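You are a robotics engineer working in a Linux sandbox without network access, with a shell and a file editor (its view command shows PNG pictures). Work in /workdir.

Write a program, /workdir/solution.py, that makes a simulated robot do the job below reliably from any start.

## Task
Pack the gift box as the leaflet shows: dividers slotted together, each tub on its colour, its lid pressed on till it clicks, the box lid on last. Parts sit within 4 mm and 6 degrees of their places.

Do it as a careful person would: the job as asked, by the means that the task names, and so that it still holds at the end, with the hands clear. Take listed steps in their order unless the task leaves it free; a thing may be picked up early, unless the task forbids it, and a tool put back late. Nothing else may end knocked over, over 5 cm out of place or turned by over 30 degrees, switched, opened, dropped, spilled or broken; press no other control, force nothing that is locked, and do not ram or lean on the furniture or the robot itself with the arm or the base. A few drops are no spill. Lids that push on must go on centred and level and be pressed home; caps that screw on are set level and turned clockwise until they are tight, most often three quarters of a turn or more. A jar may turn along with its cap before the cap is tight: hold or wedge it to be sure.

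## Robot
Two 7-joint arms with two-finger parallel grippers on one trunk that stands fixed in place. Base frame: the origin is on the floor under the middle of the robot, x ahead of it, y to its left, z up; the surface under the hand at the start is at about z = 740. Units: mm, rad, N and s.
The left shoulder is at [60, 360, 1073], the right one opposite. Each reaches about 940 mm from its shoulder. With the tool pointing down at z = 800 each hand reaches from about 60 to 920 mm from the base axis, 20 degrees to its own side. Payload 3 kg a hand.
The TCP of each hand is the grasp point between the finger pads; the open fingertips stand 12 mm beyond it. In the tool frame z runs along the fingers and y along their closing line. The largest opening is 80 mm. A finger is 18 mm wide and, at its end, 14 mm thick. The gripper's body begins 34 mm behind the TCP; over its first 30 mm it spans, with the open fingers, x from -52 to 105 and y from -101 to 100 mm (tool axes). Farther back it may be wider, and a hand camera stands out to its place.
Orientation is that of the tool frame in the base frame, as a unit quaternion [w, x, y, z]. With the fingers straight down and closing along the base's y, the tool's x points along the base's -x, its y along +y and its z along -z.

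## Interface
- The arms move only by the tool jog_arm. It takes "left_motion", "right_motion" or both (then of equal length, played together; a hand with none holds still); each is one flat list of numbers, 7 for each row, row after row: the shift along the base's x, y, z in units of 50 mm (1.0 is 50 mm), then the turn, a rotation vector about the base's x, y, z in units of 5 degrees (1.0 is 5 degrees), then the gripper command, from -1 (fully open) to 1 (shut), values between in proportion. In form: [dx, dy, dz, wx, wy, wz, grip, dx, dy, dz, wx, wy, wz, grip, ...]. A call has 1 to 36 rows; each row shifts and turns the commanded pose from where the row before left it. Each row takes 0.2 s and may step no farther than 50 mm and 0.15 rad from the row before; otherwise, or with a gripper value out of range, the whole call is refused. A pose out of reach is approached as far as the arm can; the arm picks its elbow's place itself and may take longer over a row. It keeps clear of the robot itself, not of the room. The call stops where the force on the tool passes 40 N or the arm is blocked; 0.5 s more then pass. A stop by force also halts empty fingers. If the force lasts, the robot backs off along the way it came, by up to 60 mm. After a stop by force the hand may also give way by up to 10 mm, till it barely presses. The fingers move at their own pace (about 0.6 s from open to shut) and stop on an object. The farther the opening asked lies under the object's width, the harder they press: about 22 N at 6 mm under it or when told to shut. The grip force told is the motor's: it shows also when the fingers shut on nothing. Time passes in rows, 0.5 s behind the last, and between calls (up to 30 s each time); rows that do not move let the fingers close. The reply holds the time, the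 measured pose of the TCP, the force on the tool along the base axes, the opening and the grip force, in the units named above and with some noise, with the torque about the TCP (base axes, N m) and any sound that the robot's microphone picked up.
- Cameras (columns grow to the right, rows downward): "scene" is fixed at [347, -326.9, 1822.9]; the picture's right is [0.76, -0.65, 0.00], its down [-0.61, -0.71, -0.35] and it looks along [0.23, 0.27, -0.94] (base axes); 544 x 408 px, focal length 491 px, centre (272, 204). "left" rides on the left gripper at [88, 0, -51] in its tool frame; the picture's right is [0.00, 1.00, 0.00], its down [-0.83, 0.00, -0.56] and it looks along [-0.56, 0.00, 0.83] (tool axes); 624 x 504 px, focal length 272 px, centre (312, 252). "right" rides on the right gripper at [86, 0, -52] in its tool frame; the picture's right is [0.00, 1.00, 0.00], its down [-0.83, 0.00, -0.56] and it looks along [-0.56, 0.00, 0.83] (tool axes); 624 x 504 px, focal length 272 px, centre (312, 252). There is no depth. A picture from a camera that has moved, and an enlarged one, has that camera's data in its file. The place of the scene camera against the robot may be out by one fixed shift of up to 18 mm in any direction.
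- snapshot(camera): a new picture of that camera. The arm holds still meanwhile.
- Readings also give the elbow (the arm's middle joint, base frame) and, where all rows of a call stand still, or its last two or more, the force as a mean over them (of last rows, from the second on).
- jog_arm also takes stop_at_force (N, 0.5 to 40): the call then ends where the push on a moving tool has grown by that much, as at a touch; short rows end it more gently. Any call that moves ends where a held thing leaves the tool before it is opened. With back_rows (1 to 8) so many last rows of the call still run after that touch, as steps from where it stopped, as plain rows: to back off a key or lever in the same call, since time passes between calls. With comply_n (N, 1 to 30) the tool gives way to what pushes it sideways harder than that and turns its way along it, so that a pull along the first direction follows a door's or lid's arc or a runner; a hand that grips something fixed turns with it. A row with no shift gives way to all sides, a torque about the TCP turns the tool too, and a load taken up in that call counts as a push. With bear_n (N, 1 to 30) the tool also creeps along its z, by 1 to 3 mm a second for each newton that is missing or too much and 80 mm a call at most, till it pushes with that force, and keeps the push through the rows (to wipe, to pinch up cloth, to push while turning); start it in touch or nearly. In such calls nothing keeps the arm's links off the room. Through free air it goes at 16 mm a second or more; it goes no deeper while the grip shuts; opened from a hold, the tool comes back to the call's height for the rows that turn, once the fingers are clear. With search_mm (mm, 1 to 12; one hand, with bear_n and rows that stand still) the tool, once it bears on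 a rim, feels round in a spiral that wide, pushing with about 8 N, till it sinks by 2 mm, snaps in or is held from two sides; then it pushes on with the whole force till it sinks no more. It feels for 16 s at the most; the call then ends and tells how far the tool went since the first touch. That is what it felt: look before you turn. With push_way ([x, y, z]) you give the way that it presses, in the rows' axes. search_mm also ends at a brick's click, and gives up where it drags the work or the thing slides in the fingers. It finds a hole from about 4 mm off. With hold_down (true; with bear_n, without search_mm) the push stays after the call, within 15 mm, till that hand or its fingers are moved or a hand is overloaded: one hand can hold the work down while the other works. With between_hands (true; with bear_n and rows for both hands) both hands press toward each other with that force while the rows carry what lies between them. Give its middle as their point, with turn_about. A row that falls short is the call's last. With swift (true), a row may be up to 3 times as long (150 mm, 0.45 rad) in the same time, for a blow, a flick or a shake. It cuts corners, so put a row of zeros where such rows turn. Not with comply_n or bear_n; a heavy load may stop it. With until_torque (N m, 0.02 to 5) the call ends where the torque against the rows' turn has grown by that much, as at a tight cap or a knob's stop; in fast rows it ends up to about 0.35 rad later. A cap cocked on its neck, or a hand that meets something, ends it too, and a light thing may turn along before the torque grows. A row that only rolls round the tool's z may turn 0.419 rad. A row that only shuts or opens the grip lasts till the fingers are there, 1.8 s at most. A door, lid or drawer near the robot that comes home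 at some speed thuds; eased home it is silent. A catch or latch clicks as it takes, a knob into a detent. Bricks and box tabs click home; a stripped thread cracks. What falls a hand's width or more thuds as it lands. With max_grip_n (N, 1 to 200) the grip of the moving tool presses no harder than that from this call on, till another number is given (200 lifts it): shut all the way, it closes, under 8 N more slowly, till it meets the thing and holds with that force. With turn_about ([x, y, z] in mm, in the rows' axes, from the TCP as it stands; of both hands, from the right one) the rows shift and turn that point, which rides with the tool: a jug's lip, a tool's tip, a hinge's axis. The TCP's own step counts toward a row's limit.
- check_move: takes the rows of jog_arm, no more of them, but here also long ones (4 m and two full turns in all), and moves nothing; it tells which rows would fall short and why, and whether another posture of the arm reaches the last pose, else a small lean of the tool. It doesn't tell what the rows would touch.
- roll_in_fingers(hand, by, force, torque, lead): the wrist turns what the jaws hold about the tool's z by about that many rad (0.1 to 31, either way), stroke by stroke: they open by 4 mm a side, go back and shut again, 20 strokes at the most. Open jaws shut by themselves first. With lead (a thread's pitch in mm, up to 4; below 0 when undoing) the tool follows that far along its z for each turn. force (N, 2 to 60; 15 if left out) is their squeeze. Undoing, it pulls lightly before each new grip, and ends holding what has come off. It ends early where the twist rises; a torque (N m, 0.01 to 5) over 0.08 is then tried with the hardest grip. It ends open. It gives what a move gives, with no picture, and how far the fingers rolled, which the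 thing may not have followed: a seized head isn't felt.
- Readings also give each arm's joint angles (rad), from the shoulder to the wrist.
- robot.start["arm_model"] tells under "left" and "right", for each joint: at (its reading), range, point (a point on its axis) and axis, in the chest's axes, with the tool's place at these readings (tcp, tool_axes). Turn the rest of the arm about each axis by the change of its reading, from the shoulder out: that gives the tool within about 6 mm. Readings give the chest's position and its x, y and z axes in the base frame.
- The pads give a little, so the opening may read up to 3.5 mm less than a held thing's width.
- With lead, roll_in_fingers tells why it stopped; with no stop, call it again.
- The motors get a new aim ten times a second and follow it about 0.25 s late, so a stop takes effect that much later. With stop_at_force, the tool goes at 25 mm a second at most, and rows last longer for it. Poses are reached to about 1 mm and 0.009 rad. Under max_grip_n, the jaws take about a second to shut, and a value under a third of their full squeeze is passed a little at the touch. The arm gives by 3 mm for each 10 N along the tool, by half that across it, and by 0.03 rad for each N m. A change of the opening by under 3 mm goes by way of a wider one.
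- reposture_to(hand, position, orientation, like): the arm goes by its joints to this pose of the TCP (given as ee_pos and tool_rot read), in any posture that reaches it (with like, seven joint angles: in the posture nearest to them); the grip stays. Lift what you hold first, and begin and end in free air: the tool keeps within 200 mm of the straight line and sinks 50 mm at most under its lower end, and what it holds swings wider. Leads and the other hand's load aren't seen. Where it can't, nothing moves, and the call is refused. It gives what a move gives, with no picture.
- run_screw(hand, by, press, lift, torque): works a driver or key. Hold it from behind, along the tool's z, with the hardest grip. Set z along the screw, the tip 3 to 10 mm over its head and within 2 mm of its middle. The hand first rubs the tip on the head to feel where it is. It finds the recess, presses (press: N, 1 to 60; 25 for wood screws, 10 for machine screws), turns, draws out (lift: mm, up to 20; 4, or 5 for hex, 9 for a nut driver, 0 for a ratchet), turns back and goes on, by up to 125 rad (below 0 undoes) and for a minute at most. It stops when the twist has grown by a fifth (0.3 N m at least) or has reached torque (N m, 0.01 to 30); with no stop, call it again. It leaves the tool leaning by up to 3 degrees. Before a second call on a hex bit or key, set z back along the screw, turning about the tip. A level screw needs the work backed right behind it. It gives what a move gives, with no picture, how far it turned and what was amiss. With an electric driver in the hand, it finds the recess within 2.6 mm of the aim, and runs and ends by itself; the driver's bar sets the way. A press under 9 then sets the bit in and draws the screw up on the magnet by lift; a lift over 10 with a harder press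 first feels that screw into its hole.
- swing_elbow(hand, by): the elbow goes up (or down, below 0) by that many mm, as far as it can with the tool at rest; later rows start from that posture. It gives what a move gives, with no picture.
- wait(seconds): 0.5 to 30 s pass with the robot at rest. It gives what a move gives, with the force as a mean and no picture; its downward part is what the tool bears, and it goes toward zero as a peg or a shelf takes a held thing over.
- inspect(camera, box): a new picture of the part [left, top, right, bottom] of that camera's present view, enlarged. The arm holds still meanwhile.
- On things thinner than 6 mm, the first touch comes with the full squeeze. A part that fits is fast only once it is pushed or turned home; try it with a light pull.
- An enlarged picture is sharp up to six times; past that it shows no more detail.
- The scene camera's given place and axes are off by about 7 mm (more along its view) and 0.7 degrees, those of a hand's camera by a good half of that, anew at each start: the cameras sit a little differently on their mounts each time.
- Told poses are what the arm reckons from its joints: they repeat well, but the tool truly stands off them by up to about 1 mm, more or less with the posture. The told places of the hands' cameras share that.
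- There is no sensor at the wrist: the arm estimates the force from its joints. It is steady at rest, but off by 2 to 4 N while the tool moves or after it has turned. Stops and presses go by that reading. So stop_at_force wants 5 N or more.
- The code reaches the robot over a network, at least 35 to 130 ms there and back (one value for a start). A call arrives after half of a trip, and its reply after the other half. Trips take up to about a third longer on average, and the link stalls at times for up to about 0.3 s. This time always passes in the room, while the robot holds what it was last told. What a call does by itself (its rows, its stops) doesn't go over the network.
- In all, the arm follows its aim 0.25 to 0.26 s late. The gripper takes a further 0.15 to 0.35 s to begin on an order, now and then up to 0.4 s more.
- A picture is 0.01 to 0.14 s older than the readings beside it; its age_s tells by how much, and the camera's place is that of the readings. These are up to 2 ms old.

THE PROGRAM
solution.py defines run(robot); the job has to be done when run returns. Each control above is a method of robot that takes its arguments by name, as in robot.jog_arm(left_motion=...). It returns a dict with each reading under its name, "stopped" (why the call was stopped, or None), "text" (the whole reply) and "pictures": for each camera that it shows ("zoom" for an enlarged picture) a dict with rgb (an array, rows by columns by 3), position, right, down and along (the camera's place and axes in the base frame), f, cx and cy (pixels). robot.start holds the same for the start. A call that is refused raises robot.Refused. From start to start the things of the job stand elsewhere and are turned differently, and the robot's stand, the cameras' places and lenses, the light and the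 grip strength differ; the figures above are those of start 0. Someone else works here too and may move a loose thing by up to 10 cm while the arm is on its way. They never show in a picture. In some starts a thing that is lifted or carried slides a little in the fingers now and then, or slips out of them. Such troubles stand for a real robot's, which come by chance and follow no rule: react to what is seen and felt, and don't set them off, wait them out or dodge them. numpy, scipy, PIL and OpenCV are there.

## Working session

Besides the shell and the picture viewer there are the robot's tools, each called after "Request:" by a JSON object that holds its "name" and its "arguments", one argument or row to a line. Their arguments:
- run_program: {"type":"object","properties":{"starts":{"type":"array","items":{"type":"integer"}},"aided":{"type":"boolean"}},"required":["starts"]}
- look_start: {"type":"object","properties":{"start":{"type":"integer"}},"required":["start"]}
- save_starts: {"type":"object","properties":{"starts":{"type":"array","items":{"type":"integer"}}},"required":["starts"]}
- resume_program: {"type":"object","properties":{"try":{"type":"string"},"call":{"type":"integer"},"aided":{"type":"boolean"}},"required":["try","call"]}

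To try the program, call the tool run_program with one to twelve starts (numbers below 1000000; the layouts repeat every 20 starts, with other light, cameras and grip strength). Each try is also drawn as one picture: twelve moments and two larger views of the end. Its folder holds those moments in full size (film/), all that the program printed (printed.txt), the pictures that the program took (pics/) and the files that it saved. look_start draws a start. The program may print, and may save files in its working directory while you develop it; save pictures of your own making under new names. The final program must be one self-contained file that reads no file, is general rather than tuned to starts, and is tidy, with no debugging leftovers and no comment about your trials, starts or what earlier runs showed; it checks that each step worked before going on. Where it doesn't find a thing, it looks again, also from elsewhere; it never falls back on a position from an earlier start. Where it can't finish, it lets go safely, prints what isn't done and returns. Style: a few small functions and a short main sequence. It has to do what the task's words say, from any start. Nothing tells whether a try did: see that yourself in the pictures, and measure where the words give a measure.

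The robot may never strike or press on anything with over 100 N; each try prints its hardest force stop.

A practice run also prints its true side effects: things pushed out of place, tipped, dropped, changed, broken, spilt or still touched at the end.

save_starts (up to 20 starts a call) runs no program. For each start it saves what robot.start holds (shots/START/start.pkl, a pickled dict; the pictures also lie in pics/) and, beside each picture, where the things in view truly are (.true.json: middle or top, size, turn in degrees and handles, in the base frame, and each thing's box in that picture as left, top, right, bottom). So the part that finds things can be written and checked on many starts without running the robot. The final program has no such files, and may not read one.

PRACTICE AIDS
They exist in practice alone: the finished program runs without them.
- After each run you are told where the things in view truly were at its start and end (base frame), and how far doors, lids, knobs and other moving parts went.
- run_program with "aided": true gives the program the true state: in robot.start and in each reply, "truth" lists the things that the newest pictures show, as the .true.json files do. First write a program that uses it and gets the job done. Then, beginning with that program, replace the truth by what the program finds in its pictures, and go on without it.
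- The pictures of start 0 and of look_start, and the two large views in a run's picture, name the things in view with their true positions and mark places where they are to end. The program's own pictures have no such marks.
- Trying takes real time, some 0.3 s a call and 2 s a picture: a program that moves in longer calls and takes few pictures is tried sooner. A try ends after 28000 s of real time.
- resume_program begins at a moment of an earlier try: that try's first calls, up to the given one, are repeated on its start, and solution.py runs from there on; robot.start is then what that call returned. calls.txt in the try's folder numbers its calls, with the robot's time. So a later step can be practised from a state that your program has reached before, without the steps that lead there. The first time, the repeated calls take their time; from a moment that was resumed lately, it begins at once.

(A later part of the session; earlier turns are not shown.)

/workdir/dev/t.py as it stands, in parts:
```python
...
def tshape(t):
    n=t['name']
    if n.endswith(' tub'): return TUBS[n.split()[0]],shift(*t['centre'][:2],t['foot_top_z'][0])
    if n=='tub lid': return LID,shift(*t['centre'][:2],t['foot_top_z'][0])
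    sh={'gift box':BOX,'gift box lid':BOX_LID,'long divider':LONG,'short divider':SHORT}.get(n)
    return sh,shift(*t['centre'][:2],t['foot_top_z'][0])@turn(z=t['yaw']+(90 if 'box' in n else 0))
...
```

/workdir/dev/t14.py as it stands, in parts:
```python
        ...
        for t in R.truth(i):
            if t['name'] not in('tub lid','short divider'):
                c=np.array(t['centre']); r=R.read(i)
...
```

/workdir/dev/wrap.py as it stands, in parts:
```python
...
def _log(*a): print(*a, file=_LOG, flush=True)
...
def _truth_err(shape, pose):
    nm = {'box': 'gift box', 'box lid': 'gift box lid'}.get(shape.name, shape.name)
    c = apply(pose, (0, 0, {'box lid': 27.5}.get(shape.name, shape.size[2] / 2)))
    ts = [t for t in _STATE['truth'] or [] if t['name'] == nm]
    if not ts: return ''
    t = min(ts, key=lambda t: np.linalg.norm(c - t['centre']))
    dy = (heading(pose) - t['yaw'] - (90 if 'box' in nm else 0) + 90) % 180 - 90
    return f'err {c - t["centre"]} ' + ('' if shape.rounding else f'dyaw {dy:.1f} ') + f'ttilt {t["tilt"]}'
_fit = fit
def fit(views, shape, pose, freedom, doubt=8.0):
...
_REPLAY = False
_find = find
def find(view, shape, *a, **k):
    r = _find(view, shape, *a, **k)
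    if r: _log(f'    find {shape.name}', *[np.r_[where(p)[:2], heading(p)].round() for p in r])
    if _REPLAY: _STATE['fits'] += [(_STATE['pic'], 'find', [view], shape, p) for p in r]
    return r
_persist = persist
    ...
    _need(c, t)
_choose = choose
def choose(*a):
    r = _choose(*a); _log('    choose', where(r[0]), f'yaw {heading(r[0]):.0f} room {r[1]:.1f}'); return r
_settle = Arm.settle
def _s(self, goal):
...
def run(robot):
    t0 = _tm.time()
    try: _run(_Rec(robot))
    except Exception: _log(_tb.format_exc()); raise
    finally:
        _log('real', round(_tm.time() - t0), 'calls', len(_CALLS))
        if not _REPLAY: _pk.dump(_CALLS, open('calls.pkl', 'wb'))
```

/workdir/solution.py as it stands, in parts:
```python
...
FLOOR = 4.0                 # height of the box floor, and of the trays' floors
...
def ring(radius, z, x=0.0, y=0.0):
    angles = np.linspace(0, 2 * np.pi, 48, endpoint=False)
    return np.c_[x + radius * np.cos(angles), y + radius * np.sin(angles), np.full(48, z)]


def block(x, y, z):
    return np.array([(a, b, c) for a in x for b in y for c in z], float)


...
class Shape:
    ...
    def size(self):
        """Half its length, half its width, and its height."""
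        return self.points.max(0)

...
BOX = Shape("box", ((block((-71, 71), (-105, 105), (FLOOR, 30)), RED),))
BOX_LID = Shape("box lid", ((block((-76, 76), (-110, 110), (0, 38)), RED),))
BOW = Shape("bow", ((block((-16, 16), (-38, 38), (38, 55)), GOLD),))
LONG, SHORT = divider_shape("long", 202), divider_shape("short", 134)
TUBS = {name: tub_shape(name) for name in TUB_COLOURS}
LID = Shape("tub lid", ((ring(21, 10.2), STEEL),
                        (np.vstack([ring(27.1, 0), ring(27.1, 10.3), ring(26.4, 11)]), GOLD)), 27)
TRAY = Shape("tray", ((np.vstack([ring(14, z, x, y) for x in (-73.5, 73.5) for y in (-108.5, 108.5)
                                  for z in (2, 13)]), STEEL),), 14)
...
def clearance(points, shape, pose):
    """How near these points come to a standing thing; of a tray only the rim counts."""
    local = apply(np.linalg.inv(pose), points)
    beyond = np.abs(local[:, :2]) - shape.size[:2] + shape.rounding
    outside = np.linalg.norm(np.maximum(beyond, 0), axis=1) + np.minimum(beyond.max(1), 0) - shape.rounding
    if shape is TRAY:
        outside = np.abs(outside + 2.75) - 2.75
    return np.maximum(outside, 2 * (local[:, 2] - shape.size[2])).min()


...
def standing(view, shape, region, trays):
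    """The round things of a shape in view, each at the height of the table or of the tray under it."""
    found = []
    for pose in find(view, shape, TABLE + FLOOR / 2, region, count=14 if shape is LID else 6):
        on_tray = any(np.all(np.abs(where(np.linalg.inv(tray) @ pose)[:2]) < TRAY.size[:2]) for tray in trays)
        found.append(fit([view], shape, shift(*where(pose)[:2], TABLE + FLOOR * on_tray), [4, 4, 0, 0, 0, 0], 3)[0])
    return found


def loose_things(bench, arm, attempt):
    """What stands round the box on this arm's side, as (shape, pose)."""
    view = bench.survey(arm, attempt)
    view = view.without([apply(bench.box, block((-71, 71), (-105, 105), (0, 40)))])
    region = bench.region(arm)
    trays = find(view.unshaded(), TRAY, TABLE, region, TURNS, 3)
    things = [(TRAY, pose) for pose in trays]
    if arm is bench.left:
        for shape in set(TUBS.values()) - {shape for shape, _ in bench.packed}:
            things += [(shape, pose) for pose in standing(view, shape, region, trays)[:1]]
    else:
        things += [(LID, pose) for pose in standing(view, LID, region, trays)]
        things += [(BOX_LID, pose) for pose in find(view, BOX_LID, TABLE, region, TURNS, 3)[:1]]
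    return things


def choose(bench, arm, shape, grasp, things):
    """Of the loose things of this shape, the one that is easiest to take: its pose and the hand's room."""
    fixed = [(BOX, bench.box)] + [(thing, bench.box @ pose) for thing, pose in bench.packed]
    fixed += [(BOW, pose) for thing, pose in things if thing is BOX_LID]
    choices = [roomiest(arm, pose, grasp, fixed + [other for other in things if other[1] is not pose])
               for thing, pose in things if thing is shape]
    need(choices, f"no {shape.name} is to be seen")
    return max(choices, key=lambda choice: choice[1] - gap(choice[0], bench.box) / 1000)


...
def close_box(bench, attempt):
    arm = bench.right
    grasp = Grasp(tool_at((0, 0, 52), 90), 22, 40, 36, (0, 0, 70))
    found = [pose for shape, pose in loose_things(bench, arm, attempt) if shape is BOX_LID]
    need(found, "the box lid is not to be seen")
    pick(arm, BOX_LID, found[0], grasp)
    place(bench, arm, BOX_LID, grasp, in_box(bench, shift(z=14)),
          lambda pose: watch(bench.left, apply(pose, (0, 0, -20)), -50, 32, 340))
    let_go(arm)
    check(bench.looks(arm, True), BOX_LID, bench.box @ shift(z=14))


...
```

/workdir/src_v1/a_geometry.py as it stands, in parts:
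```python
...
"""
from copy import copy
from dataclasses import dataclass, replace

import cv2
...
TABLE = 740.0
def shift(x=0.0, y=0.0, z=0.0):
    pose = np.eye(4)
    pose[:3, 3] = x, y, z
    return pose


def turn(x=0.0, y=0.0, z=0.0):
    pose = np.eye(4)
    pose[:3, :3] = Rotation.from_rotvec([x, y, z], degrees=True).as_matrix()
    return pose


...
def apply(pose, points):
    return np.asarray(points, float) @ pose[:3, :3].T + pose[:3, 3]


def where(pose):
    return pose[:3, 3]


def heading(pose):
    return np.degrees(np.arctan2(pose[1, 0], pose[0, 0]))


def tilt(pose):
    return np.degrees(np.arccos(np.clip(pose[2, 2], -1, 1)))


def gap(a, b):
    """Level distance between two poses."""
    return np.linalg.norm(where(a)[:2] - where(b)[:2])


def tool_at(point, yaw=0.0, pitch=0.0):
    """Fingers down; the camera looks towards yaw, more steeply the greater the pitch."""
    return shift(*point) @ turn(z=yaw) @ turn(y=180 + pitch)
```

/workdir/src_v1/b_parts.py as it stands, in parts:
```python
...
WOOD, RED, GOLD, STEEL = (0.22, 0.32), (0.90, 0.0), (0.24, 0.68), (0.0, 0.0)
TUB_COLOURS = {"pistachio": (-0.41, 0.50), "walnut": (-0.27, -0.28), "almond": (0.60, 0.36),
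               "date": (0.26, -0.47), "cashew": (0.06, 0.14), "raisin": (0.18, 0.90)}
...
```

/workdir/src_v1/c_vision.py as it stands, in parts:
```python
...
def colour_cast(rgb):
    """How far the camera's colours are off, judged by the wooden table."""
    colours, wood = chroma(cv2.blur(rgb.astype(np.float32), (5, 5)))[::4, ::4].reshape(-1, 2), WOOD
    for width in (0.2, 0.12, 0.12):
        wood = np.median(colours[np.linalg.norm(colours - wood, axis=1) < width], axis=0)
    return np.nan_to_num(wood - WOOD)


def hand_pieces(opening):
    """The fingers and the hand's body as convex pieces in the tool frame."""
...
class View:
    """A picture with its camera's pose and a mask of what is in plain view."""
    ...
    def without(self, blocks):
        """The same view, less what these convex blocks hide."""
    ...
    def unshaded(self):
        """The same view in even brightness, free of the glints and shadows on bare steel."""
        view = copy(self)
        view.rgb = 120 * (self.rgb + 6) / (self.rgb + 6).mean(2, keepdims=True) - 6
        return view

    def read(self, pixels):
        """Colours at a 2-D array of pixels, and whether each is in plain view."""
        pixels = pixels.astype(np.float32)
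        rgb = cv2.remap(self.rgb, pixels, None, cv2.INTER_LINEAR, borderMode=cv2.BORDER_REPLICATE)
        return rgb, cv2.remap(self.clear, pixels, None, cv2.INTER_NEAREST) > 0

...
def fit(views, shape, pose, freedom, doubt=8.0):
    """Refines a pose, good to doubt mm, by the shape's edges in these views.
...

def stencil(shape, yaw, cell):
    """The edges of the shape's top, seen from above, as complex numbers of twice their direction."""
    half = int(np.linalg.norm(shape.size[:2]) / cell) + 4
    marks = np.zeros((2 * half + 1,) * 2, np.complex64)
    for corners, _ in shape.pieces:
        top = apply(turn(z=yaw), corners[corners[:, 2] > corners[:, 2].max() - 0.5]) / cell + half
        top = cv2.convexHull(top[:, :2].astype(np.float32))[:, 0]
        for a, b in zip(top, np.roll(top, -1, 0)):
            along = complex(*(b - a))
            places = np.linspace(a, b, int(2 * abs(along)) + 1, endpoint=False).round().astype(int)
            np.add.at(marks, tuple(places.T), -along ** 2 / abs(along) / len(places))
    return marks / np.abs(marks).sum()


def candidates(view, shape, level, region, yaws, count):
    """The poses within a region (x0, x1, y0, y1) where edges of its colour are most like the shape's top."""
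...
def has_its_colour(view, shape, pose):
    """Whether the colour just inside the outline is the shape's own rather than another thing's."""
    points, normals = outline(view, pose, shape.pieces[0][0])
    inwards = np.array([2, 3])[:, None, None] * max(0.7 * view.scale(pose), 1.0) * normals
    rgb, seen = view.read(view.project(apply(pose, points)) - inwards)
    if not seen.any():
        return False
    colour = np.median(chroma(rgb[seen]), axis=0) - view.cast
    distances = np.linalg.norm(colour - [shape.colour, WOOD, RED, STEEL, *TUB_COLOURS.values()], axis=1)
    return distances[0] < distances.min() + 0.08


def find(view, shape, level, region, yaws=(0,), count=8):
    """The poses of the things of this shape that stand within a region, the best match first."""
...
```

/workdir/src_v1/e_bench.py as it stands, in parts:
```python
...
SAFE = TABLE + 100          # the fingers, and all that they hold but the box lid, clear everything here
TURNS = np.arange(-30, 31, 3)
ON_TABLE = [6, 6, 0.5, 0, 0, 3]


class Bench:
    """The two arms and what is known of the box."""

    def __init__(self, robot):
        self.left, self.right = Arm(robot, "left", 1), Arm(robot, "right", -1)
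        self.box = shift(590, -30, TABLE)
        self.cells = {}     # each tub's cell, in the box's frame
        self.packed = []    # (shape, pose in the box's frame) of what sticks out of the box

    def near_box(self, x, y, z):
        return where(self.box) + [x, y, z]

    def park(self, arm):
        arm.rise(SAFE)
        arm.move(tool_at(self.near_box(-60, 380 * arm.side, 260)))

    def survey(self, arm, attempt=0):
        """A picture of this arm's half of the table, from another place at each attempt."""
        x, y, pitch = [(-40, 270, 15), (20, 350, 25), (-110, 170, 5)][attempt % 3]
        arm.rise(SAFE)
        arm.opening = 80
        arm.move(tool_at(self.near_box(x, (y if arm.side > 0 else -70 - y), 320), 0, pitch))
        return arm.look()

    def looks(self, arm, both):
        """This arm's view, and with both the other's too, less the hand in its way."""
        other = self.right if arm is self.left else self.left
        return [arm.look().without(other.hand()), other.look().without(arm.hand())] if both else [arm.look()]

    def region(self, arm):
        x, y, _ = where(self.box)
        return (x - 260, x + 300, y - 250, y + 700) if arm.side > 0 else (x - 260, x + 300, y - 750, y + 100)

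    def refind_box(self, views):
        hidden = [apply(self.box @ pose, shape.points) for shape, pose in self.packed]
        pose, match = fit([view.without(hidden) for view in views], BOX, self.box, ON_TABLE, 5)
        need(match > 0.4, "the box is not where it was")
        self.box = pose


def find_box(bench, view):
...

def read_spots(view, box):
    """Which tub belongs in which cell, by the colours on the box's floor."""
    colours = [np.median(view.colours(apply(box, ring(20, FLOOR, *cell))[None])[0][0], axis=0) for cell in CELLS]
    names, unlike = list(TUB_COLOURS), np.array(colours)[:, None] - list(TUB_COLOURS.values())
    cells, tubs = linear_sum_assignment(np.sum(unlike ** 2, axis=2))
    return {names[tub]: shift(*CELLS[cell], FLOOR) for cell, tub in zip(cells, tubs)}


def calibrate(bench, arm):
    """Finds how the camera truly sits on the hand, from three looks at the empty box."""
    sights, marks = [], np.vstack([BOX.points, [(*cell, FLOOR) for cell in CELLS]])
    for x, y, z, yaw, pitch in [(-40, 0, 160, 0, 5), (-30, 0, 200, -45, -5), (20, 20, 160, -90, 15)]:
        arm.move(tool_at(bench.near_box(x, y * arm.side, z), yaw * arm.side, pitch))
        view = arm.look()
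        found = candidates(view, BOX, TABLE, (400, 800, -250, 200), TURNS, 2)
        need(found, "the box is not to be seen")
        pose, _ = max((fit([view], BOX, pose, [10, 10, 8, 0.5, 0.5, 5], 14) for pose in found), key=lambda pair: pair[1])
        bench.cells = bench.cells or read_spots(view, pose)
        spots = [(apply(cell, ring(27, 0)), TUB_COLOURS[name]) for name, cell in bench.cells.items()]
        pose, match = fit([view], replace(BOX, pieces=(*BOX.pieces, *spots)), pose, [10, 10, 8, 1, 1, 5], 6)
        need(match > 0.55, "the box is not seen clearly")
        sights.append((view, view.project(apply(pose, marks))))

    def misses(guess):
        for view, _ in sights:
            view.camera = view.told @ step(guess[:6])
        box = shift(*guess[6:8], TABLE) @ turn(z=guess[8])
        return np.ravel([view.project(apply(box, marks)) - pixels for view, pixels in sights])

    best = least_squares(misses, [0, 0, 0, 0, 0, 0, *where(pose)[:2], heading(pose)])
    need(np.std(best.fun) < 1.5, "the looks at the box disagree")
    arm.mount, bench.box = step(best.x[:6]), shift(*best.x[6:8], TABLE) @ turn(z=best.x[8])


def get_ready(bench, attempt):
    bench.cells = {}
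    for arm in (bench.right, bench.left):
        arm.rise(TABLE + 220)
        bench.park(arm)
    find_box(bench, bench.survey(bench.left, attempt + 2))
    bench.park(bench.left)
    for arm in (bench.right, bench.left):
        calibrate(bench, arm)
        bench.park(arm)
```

```bash
cd /workdir && python - <<'E'
import pickle
C=pickle.load(open('/workdir/runs/012_start2/calls.pkl','rb'))
print(repr(C[199][2]['heard']), repr(C[198][2].get('heard')), repr(C[200][2].get('heard')))
print(set(repr(c[2].get('heard')) for c in C))
print(set((c[2].get('stopped') or '') for c in C))
E
cat > src/d_arm.py <<'E'
# ---------------------------------------------------------------- moving


class Setback(Exception):
    """A step that did not work out."""


def need(condition, complaint):
    if not condition:
        raise Setback(complaint)


class Arm:
    """One arm with its gripper and its camera."""

    def __init__(self, robot, name, side):
        self.robot, self.name, self.side = robot, name, side
        self.shoulder = shift(60, 360 * side, 1073)
        self.reply, self.opening, self.clicks = robot.start, 80.0, 0
        self.taken_at = None    # the tool's pose where it took what it holds
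        self.mount, self.cast = np.eye(4), colour_cast(robot.start["pictures"][name]["rgb"])

    @property
    def pose(self):
        w, x, y, z = self.reply[self.name + "_tool_rot"]
        pose = shift(*self.reply[self.name + "_ee_pos"])
        pose[:3, :3] = Rotation.from_quat([x, y, z, w]).as_matrix()
        return pose

    @property
    def width(self):
        return self.reply[self.name + "_gripper_width"]

    def hand(self):
        return [apply(self.pose, piece) for piece in hand_pieces(self.width)]

    def way_to(self, goal):
        turning = Rotation.from_matrix(goal[:3, :3] @ self.pose[:3, :3].T).as_rotvec(degrees=True)
        return np.r_[where(goal) - where(self.pose), turning]

    def jog(self, way, shares, **options):
        """Goes the way in rows of these shares; returns why it was stopped, if it was."""
        rows = [[*share * way[:3] / 50, *share * way[3:] / 5, 1 - self.opening / 40] for share in shares]
        for first in range(0, len(rows), 36):
            motion = [float(number) for row in rows[first:first + 36] for number in row]
            self.reply = self.robot.jog_arm(**{self.name + "_motion": motion}, **options)
            self.clicks += "snap" in str(self.reply.get("heard"))
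            if self.reply["stopped"]:
                break
        return self.reply["stopped"]

    def move(self, goal):
        """Goes straight to a pose through free air, easing in and out."""
        way = self.way_to(goal)
        count = int(max(np.linalg.norm(way[:3]) / 31.5, np.linalg.norm(way[3:]) / 5)) + 2
        shares = np.diff(1 - np.cos(np.linspace(0, np.pi, count + 1))) / 2
        stopped = self.jog(way, [*shares, 0])
        need(not stopped, f"the {self.name} hand was stopped: {stopped}")

    def settle(self, goal):
        """Goes to a pose and corrects what it is off."""
        for _ in range(3):
            self.move(goal)
            way = self.way_to(goal)
            if np.linalg.norm(way[:2]) < 1.0 and abs(way[2]) < 1.5 and np.linalg.norm(way[3:]) < 0.6:
                break
        need(np.linalg.norm(way) < 3, f"the {self.name} hand does not reach")

    def feel(self, goal, force):
        """Goes slowly to a pose; returns whether it met something on the way."""
        way = self.way_to(goal)
        count = int(np.linalg.norm(way[:3]) / 2.5) + 1
        return bool(self.jog(way, [1 / count] * count + [0], stop_at_force=force))

    def rise(self, height):
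        if where(self.pose)[2] < height:
            self.move(shift(z=height - where(self.pose)[2]) @ self.pose)

    def fingers(self, opening):
        self.opening = opening
        self.jog(np.zeros(6), [0, 0, 0])

    def look(self):
        picture = self.robot.snapshot(camera=self.name)["pictures"][self.name]
        return View(picture, self.mount, self.cast).without(self.hand())


E
python - <<'E'
import re
p='/workdir/src/c_vision.py'; s=open(p).read()
s=s.replace('''def stencil(''','''def refit(views, shape, pose, freedom, doubt=5.0):
    """Like fit, but while the match is poor it begins again from around the pose."""
    best = fit(views, shape, pose, freedom, doubt)
    for way in np.ndindex(3, 3, 3):
        offset = 0.8 * (np.array(way) - 1) * freedom[:3]
        if best[1] < 0.55 and any(offset) and all((offset == 0) | (np.abs(offset) > 2)):
            best = max(best, fit(views, shape, pose @ shift(*offset), freedom, doubt), key=lambda pair: pair[1])
    return best


def stencil(''')
s=s.replace('''    distances = np.linalg.norm(colour - [shape.colour, WOOD, RED, STEEL, *TUB_COLOURS.values()], axis=1)
    return distances[0] < distances.min() + 0.08
''','''    known = np.array([shape.colour, WOOD, RED, STEEL, *TUB_COLOURS.values()])
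    distances = np.min([np.linalg.norm(colour - depth * known, axis=1) for depth in np.linspace(0.6, 1.1, 6)], axis=0)
    return distances[0] < distances.min() + 0.05
''')
open(p,'w').write(s)
E
```

```text
'snap' None None
{'None', "'snap'"}
{'', "stopped in row 20 (right hand): the force on the tool changed by as much as was asked; the commanded pose now lies on the row's line, as far along as the tool got", "stopped in row 16 (left hand): the force on the tool changed by as much as was asked; the commanded pose now lies on the row's line, as far along as the tool got", "stopped in row 15 (left hand): the force on the tool changed by as much as was asked; the commanded pose now lies on the row's line, as far along as the tool got", "stopped in row 10 (right hand): the force on the tool changed by as much as was asked; the commanded pose now lies on the row's line, as far along as the tool got"}
```

```bash
cd /workdir && python - <<'E'
p='/workdir/src/e_bench.py'; s=open(p).read()
a=s.index('class Bench:'); b=s.index('def read_spots')
s=s[:a]+'''class Bench:
    """The two arms and what is known of the box."""

    def __init__(self, robot):
        self.left, self.right = Arm(robot, "left", 1), Arm(robot, "right", -1)
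        self.box = shift(590, -30, TABLE)
        self.cells = {}     # each tub's cell, in the box's frame
        self.packed = []    # the parts that are in the box

    def near_box(self, x, y, z):
        return where(self.box) + [x, y, z]

    def other(self, arm):
        return self.right if arm is self.left else self.left

    def park(self, arm):
        aside = tool_at(self.near_box(-60, 380 * arm.side, 260))
        if np.linalg.norm(arm.way_to(aside)) > 20:
            arm.rise(SAFE)
            arm.move(aside)

    def survey(self, arm, attempt):
        """A picture of this arm's half of the table, from another place at each attempt."""
        x, y, pitch = [(-40, 270, 15), (20, 350, 25), (-110, 170, 5)][attempt % 3]
        self.park(self.other(arm))
        arm.rise(SAFE)
        arm.opening = 80
        arm.move(tool_at(self.near_box(x, (y if arm.side > 0 else -70 - y), 320), 0, pitch))
        return arm.look()

    def refind_box(self, views):
        """Follows the box, which may have been moved."""
        def fitted(pose):
            hidden = [apply(pose @ part.seat, part.shape.points) for part in self.packed]
            return refit([view.without(hidden) for view in views], BOX, pose, ON_TABLE)

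        pose, match = fitted(self.box)
        if match < 0.4:
            guesses = candidates(views[-1], BOX, TABLE, BOX_REGION, TURNS, 3)
            pose, match = best_of([(pose, match), *map(fitted, guesses)])
        need(match > 0.4, "the box is not where it was")
        self.box = pose


'''+s[b:]
s=s.replace('ON_TABLE = [6, 6, 0.5, 0, 0, 3]\n','ON_TABLE = [6, 6, 0.5, 0, 0, 3]\nBOX_REGION = (400, 800, -250, 200)\n')
s=s.replace('(400, 800, -250, 200), TURNS, 2','BOX_REGION, TURNS, 2')
s=s.replace('pose, _ = max((fit([view], BOX, pose, [10, 10, 8, 0.5, 0.5, 5], 14) for pose in found), key=lambda pair: pair[1])','pose, _ = best_of(fit([view], BOX, pose, [10, 10, 8, 0.5, 0.5, 5], 14) for pose in found)')
a=s.index('def get_ready')
s=s[:a]+'''def get_ready(bench, attempt):
    for arm in (bench.right, bench.left):
        arm.rise(TABLE + 220)
        bench.park(arm)
    found = find(bench.survey(bench.left, attempt + 2), BOX, TABLE, BOX_REGION, TURNS, 3)
    need(found, "the box is not to be seen")
    bench.box, bench.cells = found[0], {}
    for arm in (bench.right, bench.left):
        bench.park(bench.other(arm))
        calibrate(bench, arm)


'''
open(p,'w').write(s)
p='/workdir/src/c_vision.py'; s=open(p).read()
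s=s.replace('''def refit(''','''def best_of(fits):
    return max(fits, key=lambda pose_and_match: pose_and_match[1])


def refit(''')
s=s.replace('best = max(best, fit(views, shape, pose @ shift(*offset), freedom, doubt), key=lambda pair: pair[1])','best = best_of([best, fit(views, shape, pose @ shift(*offset), freedom, doubt)])')
open(p,'w').write(s)
E
cat > src/f_handling.py <<'E'
# ---------------------------------------------------------------- picking and placing


@dataclass(frozen=True, eq=False)
class Part:
    """A thing that goes into the box, and how it is handled."""
    shape: Shape
    seat: np.ndarray        # its place in the box's frame
    arm: Arm
    tool: np.ndarray        # the tool's pose in its frame
    width: float            # what the gripper reads when it holds it
    opening: float          # the gripper's opening round it
    depth: float            # how far it sinks into its place
    lookout: tuple          # from where it is looked at, as a shift of the tool in its frame
    side_view: tuple = ()   # the other camera's view of it: yaw, distance and how far under it to aim

    def in_hand(self):
        return abs(self.arm.width - self.width) < 2


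def clearance(points, shape, pose):
    """How near these points come to a standing thing; of a tray only the rim counts."""
    local = apply(np.linalg.inv(pose), points)
    beyond = np.abs(local[:, :2]) - shape.size[:2] + shape.rounding
    outside = np.linalg.norm(np.maximum(beyond, 0), axis=1) + np.minimum(beyond.max(1), 0) - shape.rounding
    if shape is TRAY:
        outside = np.abs(outside + 2.75) - 2.75
    return np.maximum(outside, 2 * (local[:, 2] - shape.size[2])).min()


def roomiest(part, pose, obstacles):
    """A round part's pose, turned so that the hand has most room to take it, and that room."""
    edge = part.opening / 2
    hand = np.vstack([block((-9, 0, 9), np.outer((-1, 1), edge + np.linspace(0, 14, 5)).ravel(), (12,)),
                      block((-12, 12), (-edge - 24, edge + 24), (-18,)),
                      block((-32, 0, 32), np.linspace(-100, 100, 11), (-34,)),
                      block((60, 80, 105), (-20, 20), (-34,))])
    poses = [shift(*where(pose)) @ turn(z=-part.arm.side * (45 + yaw)) for yaw in sorted(range(-85, 86, 5), key=abs)]
    return best_of((pose, min(7.0, *(clearance(apply(pose @ part.tool, hand), *thing) for thing in obstacles)))
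                   for pose in poses)


def leaning(part, *poses):
    """The round part, held with the fingers leaning forward as far as it takes to reach these poses."""
    lean = np.clip((max(gap(pose, part.arm.shoulder) for pose in poses) - 780) / 3.5, 0, 15)
    return replace(part, tool=shift(z=lean / 8) @ part.tool @ turn(y=-lean))


def sight(part, pose):
    """Looks at a loose part from close by till it is seen where it was expected; returns its pose."""
    for _ in range(4):
        part.arm.move(pose @ shift(*part.lookout) @ part.tool)
        view, expected = part.arm.look(), pose
        pose, match = refit([view], part.shape, pose, [6, 6, 0.3, 0, 0, 0 if part.shape.rounding else 3], 8)
        need(match > 0.4 and has_its_colour(view, part.shape, pose), f"the {part.shape.name} is not where it was")
        if gap(pose, expected) < 3:
            return pose
    raise Setback(f"the {part.shape.name} does not lie still")


def nudge(part, pose, obstacles):
    """Slides a lid, under the shut fingertips, to where the fingers can get round it."""
    def room(goal):
        return min(roomiest(part, goal, obstacles)[1], *(clearance(apply(goal, LID.points), *thing) for thing in obstacles))

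    arm, way = part.arm, max(ring(16, 0)[::4], key=lambda way: room(shift(*way) @ pose))
    touch = sight(part, pose) @ tool_at((0, 0, LID.size[2] + 12))
    arm.opening = 0
    arm.settle(shift(z=10) @ touch)
    need(arm.feel(shift(z=-5) @ touch, 5), "the fingers missed the tub lid")
    arm.jog(np.r_[way, 0, 0, 0], [1 / 8] * 8 + [0], bear_n=6)
    arm.rise(SAFE)


def pick(part, pose):
    arm = part.arm
    arm.opening = part.opening
    goal = sight(part, pose) @ part.tool
    arm.settle(shift(z=22) @ goal)
    need(not arm.feel(goal, 8), f"the fingers met something beside the {part.shape.name}")
    arm.fingers(0)
    if not part.in_hand():
        arm.fingers(part.opening)
        raise Setback(f"the fingers missed the {part.shape.name}")
    arm.taken_at = goal
    arm.rise(where(goal)[2] + 62)


def look_over(bench, part, pose):
    """Brings the hand to its lookout over this pose of the part; returns the views of it."""
    arm, other, pose = part.arm, bench.other(part.arm), pose @ shift(*part.lookout)
    arm.move(pose @ part.tool)
    if not part.side_view:
        return [arm.look()]
    yaw, distance, under = part.side_view
    tool = tool_at((0, 0, 0), heading(bench.box) + yaw, -24)
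    aim = apply(tool, np.array([86, 0, -52]) + distance * np.array([-0.56, 0, 0.83]))
    other.move(shift(*where(pose) - aim) @ shift(z=-under) @ tool)
    return [arm.look().without(other.hand()), other.look().without(arm.hand())]


def as_held(part, views):
    """The part with the tool where it truly is on it, for it may have slid in the fingers."""
    need(part.in_hand(), f"the {part.shape.name} slipped out")
    pose, match = refit(views, part.shape, part.arm.pose @ np.linalg.inv(part.tool), [8, 0.5, 8, 0.3, 6, 0.3], 12)
    need(match > 0.35, f"the {part.shape.name} is not seen in the hand")
    return replace(part, tool=np.linalg.inv(pose) @ part.arm.pose)


def place(bench, part, on=None, pressed=lambda arm: True):
    """Sets the held part into its seat, or on the packed part that lies under that, and lets go."""
    arm, target = part.arm, bench.box @ part.seat
    for _ in range(5):
        views, expected = look_over(bench, part, target), target
        part = as_held(part, views)
        views = [view.without([apply(arm.pose @ np.linalg.inv(part.tool), part.shape.points)]) for view in views]
        bench.refind_box(views)
        target = bench.box @ part.seat
        if gap(target, expected) > 10:
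            continue
        if on:
            under, match = refit(views, on.shape, bench.box @ on.seat, [4, 4, 0.3, 0, 0, 0])
            need(match > 0.35, f"the {on.shape.name} is not in its place")
            target[:2, 3] = where(under)[:2]
        goal = target @ part.tool
        arm.settle(shift(z=part.depth + 6) @ goal)
        arm.feel(shift(z=-4) @ goal, 7)
        need(part.in_hand(), f"the {part.shape.name} slipped out")
        if where(arm.pose)[2] < where(goal)[2] + 3.5 and pressed(arm):
            return let_go(arm)
        arm.rise(where(goal)[2] + part.depth + 6)
    raise Setback(f"the {part.shape.name} does not go into its place")


def let_go(arm):
    arm.fingers(min(arm.width + 10, 80))
    arm.taken_at = None
    arm.rise(SAFE)


def put_back(arm):
    """Returns what the hand still holds to where it was taken."""
    if arm.taken_at is not None and arm.width > 1:
        arm.rise(where(arm.taken_at)[2] + 62)
        arm.move(shift(z=62) @ arm.taken_at)
        arm.feel(shift(z=-2) @ arm.taken_at, 7)
        let_go(arm)
    arm.taken_at = None


E
cat > src/g_job.py <<'E'
# ---------------------------------------------------------------- the job


def standing(view, shape, region, trays):
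    """The round things of a shape in view, each at the height of the table or of the tray under it."""
    found = []
    for pose in find(view, shape, TABLE + FLOOR / 2, region, count=14 if shape is LID else 6):
        on_tray = any(np.all(np.abs(where(np.linalg.inv(tray) @ pose)[:2]) < TRAY.size[:2]) for tray in trays)
        found.append(fit([view], shape, shift(*where(pose)[:2], TABLE + FLOOR * on_tray), [4, 4, 0, 0, 0, 0], 3)[0])
    return found


def loose_things(bench, arm, attempt):
    """What stands round the box on this arm's side, as (shape, pose)."""
    view = bench.survey(arm, attempt).without([apply(bench.box, block((-71, 71), (-105, 105), (0, 40)))])
    x, y, _ = where(bench.box)
    region = (x - 300, x + 380, *((y - 250, y + 700) if arm is bench.left else (y - 750, y + 100)))
    trays = find(view.unshaded(), TRAY, TABLE, region, TURNS, 3)
    things = [(TRAY, pose) for pose in trays]
    if arm is bench.left:
        for shape in set(TUBS.values()) - {part.shape for part in bench.packed}:
            things += [(shape, pose) for pose in standing(view, shape, region, trays)[:1]]
    else:
        things += [(LID, pose) for pose in standing(view, LID, region, trays)]
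        for pose in find(view, BOX_LID, TABLE, region, TURNS, 3)[:1]:
            things += [(BOX_LID, pose), (BOW, pose)]
    return things


def pick_easiest(bench, attempt, parts):
    """Of the loose round things that these parts could be, picks the one with most room for the hand."""
    fixed = [(BOX, bench.box)] + [(part.shape, bench.box @ part.seat) for part in bench.packed]
    for _ in range(3):
        things, choices = loose_things(bench, parts[0].arm, attempt), []
        for part, (shape, pose) in product(parts, things):
            if shape is part.shape:
                obstacles = fixed + [thing for thing in things if thing[1] is not pose]
                choices.append((*roomiest(part, pose, obstacles), part, obstacles))
        need(choices, f"no {parts[0].shape.name} is to be seen")
        pose, room, part, obstacles = best_of(choices)
        if room > 1:
            part = leaning(part, pose, bench.box @ part.seat)
            pick(part, pose)
            return part
        need(part.shape is LID, f"there is no room to take the {part.shape.name}")
        nudge(part, pose, obstacles)
    raise Setback("there is no room to take a tub lid")


def pack_divider(bench, attempt, shape, seat):
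    part = Part(shape, seat, bench.left, tool_at((-71 if shape is LONG else -35, 0, 23)),
                width=2, opening=20, depth=26, lookout=(0, -20, 62), side_view=(heading(seat) + 90, 300, 0))
    bench.park(bench.right)
    part.arm.opening = 80
    part.arm.move(tool_at(bench.near_box(*[(40, 280, 190), (90, 330, 230), (0, 230, 160)][attempt % 3]), 0, 5))
    x, y, _ = where(bench.box)
    found = find(part.arm.look(), shape, TABLE + 8, (x, x + 300, y + 150, y + 450), TURNS - 90)
    need(found, f"no {shape.name} is to be seen")
    pick(part, found[0])
    place(bench, part)
    bench.packed.append(part)


def pack_tub(bench, attempt):
    parts = [Part(TUBS[name], cell @ turn(z=-45), bench.left, tool_at((0, 0, 39.5)),
                  width=51, opening=70, depth=26, lookout=(0, 0, 58))
             for name, cell in bench.cells.items() if all(part.shape is not TUBS[name] for part in bench.packed)]
    part = pick_easiest(bench, attempt, parts)
    place(bench, part)
    bench.packed.append(part)


def close_tub(bench, attempt, name):
    def clicks_home(arm):
        outward = np.r_[(where(arm.pose) - where(arm.shoulder))[:2] / gap(arm.pose, arm.shoulder), 0]
        for depth in (9, 14):       # the arm gives outwards under the load, so the push slants inwards
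            push = -depth * (np.array([0, 0, 1]) + 0.35 * outward)
            arm.feel(shift(*push) @ arm.pose, 30)
            arm.move(shift(*-0.85 * push) @ arm.pose)
            if arm.clicks > clicks:
                return True
        return False

    tub, clicks = next(part for part in bench.packed if part.shape is TUBS[name]), bench.right.clicks
    part = Part(LID, bench.cells[name] @ shift(z=34.5) @ turn(z=45), bench.right, tool_at((0, 0, 14)),
                width=53, opening=61, depth=12, lookout=(30, 0, 58))
    part = pick_easiest(bench, attempt, [part])
    place(bench, part, tub, clicks_home)
    bench.packed.append(replace(part, depth=tub.depth))


def close_box(bench, attempt):
    part = Part(BOX_LID, shift(z=15), bench.right, tool_at((0, 0, 52), 90),
                width=22, opening=40, depth=36, lookout=(0, 0, 70), side_view=(-50, 340, 20))
    found = [pose for shape, pose in loose_things(bench, part.arm, attempt) if shape is BOX_LID]
    need(found, "the box lid is not to be seen")
    pick(part, found[0])
    place(bench, part)
    bench.packed.append(part)


def confirm(bench, attempt):
    """Sees that the part packed last sits in its place, and sets it anew as long as it does not."""
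    part = bench.packed[-1]
    for _ in range(3):
        views = look_over(bench, part, shift(z=20 * attempt) @ bench.box @ part.seat)
        if part.shape is not BOX_LID:
            bench.refind_box(views)
        seat = bench.box @ part.seat
        pose, match = refit(views, part.shape, seat, [4, 4, 3, 2, 2, 0 if part.shape.rounding else 2])
        need(match > 0.35, f"the {part.shape.name} is not seen in its place")
        if gap(pose, seat) < 3 and where(pose)[2] < where(seat)[2] + 4 and tilt(pose) < 4:
            return
        pick(part, shift(*where(pose)) @ turn(z=heading(pose)))
        place(bench, part)
    raise Setback(f"the {part.shape.name} does not stay in its place")


def recover(bench):
    """Empties the hands, draws them back and looks whether the box has been moved."""
    for arm in (bench.left, bench.right):
        put_back(arm)
        bench.park(arm)
    if bench.cells and all(part.shape is not BOX_LID for part in bench.packed):
        bench.refind_box([bench.survey(bench.left, 2)])


def persist(bench, action, *details):
    """Tries a step till it works; returns whether it did."""
    for attempt in range(6):
        try:
            if attempt:
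                recover(bench)
            action(bench, attempt, *details)
            return True
        except Setback as setback:
            print("Setback:", setback)
    return False


def run(robot):
    bench = Bench(robot)
    steps = [("long divider", pack_divider, LONG, shift(z=FLOOR) @ turn(z=-90)),
             *[("short divider", pack_divider, SHORT, shift(0, y, FLOOR)) for y in (-34.2, 34.2)],
             *[("tub", pack_tub)] * len(TUBS),
             *[(f"lid on the {name} tub", close_tub, name) for name in TUBS],
             ("box lid", close_box)]
    if persist(bench, get_ready):
        while steps and persist(bench, *steps[0][1:]) and persist(bench, confirm):
            steps.pop(0)
    for arm in (bench.left, bench.right):
        with suppress(Setback):
            put_back(arm)
            bench.park(arm)
    print("Not done: " + ", ".join(name for name, *_ in steps) if steps else "The gift box is packed.")
E
python - <<'E'
p='/workdir/src/a_geometry.py'; s=open(p).read()
s=s.replace('from copy import copy\nfrom dataclasses import dataclass, replace\n','from contextlib import suppress\nfrom copy import copy\nfrom dataclasses import dataclass, replace\nfrom itertools import product\n')
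open(p,'w').write(s)
p='/workdir/dev/wrap.py'; s=open(p).read()
a=s.index('_fit = fit'); b=s.index('_find = find')
s=s[:a]+'''_FITS = []
_look = Arm.look
def _l(self):
    v = _look(self); v.n = _STATE['pic']; return v
Arm.look = _l
def _wrapfit(f):
    def g(views, shape, pose, freedom, *doubt):
        t0 = _tm.process_time()
        p, m = f(views, shape, pose, freedom, *doubt)
        who = _sys._getframe(1).f_code.co_name
        if who not in ('find', '<genexpr>', '<listcomp>', 'standing', 'refit'):
            _log(f'    fit {who} {shape.name} m={m:.2f} at', where(p), f'h={heading(p):.1f} tilt={tilt(p):.1f} moved', where(np.linalg.inv(pose) @ p), _truth_err(shape, p), f'{_tm.process_time()-t0:.1f}s')
            _FITS.append(dict(who=who, views=[(v.n, cv2.imencode('.png', v.clear.astype(np.uint8))[1]) for v in views], shape=shape.name, pose=pose, freedom=freedom, doubt=doubt, p=p.copy(), m=m))
        return p, m
    return g
fit, refit = _wrapfit(fit), _wrapfit(refit)
_REPLAY = False
'''+s[b:]
s=s.replace("    if _REPLAY: _STATE['fits'] += [(_STATE['pic'], 'find', [view], shape, p) for p in r]\n","")
a=s.index('_choose = choose'); b=s.index('_settle = Arm.settle')
s=s[:a]+'''_pick = pick
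def pick(part, pose):
    _log('    pick', part.shape.name, where(pose), f'yaw {heading(pose):.0f} lean {180-tilt(part.tool):.1f}'); return _pick(part, pose)
_nudge = nudge
def nudge(part, pose, obstacles):
    _log('!! NUDGE', where(pose)); return _nudge(part, pose, obstacles)
'''+s[b:]
s=s.replace("_pk.dump(_CALLS, open('calls.pkl', 'wb'))","_pk.dump(_CALLS, open('calls.pkl', 'wb')); _pk.dump(_FITS, open('fits.pkl', 'wb'))")
open(p,'w').write(s)
E
dev/build.sh; python -c "
exec(open('/workdir/solution.py').read())
print(tool_at((0,0,1),0,-7).round(3)); print((tool_at((0,0,1))@turn(y=-7)).round(3))"; rm -f log.txt; tail -30 dev/wrap.py
```

```text
[[-1.   0.   0.1  0. ]
 [ 0.   1.   0.   0. ]
 [-0.1  0.  -1.   1. ]
 [ 0.   0.   0.   1. ]]
[[-1.   0.   0.1  0. ]
 [ 0.   1.   0.   0. ]
 [-0.1  0.  -1.   1. ]
 [ 0.   0.   0.   1. ]]
    return r
_persist = persist
def persist(bench, action, *d):
    _log('==', action.__name__, *[x if isinstance(x, str) else getattr(x, 'name', '') for x in d], f'call {len(_CALLS)-1}')
    return _persist(bench, action, *d)
_need = need
def need(c, t):
    if not c: _log('!! SETBACK', t)
    _need(c, t)
_pick = pick
def pick(part, pose):
    _log('    pick', part.shape.name, where(pose), f'yaw {heading(pose):.0f} lean {180-tilt(part.tool):.1f}'); return _pick(part, pose)
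_nudge = nudge
def nudge(part, pose, obstacles):
    _log('!! NUDGE', where(pose)); return _nudge(part, pose, obstacles)
_settle = Arm.settle
def _s(self, goal):
    n = len(_CALLS); _settle(self, goal); _log(f'    settle x{len(_CALLS)-n}', np.array2string(self.way_to(goal), precision=2), 'goal', where(goal))
Arm.settle = _s
_cal = calibrate
def calibrate(bench, arm):
    _cal(bench, arm); _log('    mount', *where(arm.mount).round(2), *Rotation.from_matrix(arm.mount[:3, :3]).as_rotvec(degrees=True).round(3), 'box', where(bench.box), f'{heading(bench.box):.2f}', _truth_err(BOX, bench.box))
_run = run
def run(robot):
    t0 = _tm.time()
    try: _run(_Rec(robot))
    except Exception: _log(_tb.format_exc()); raise
    finally:
        _log('real', round(_tm.time() - t0), 'calls', len(_CALLS))
        if not _REPLAY: _pk.dump(_CALLS, open('calls.pkl', 'wb')); _pk.dump(_FITS, open('fits.pkl', 'wb'))
```

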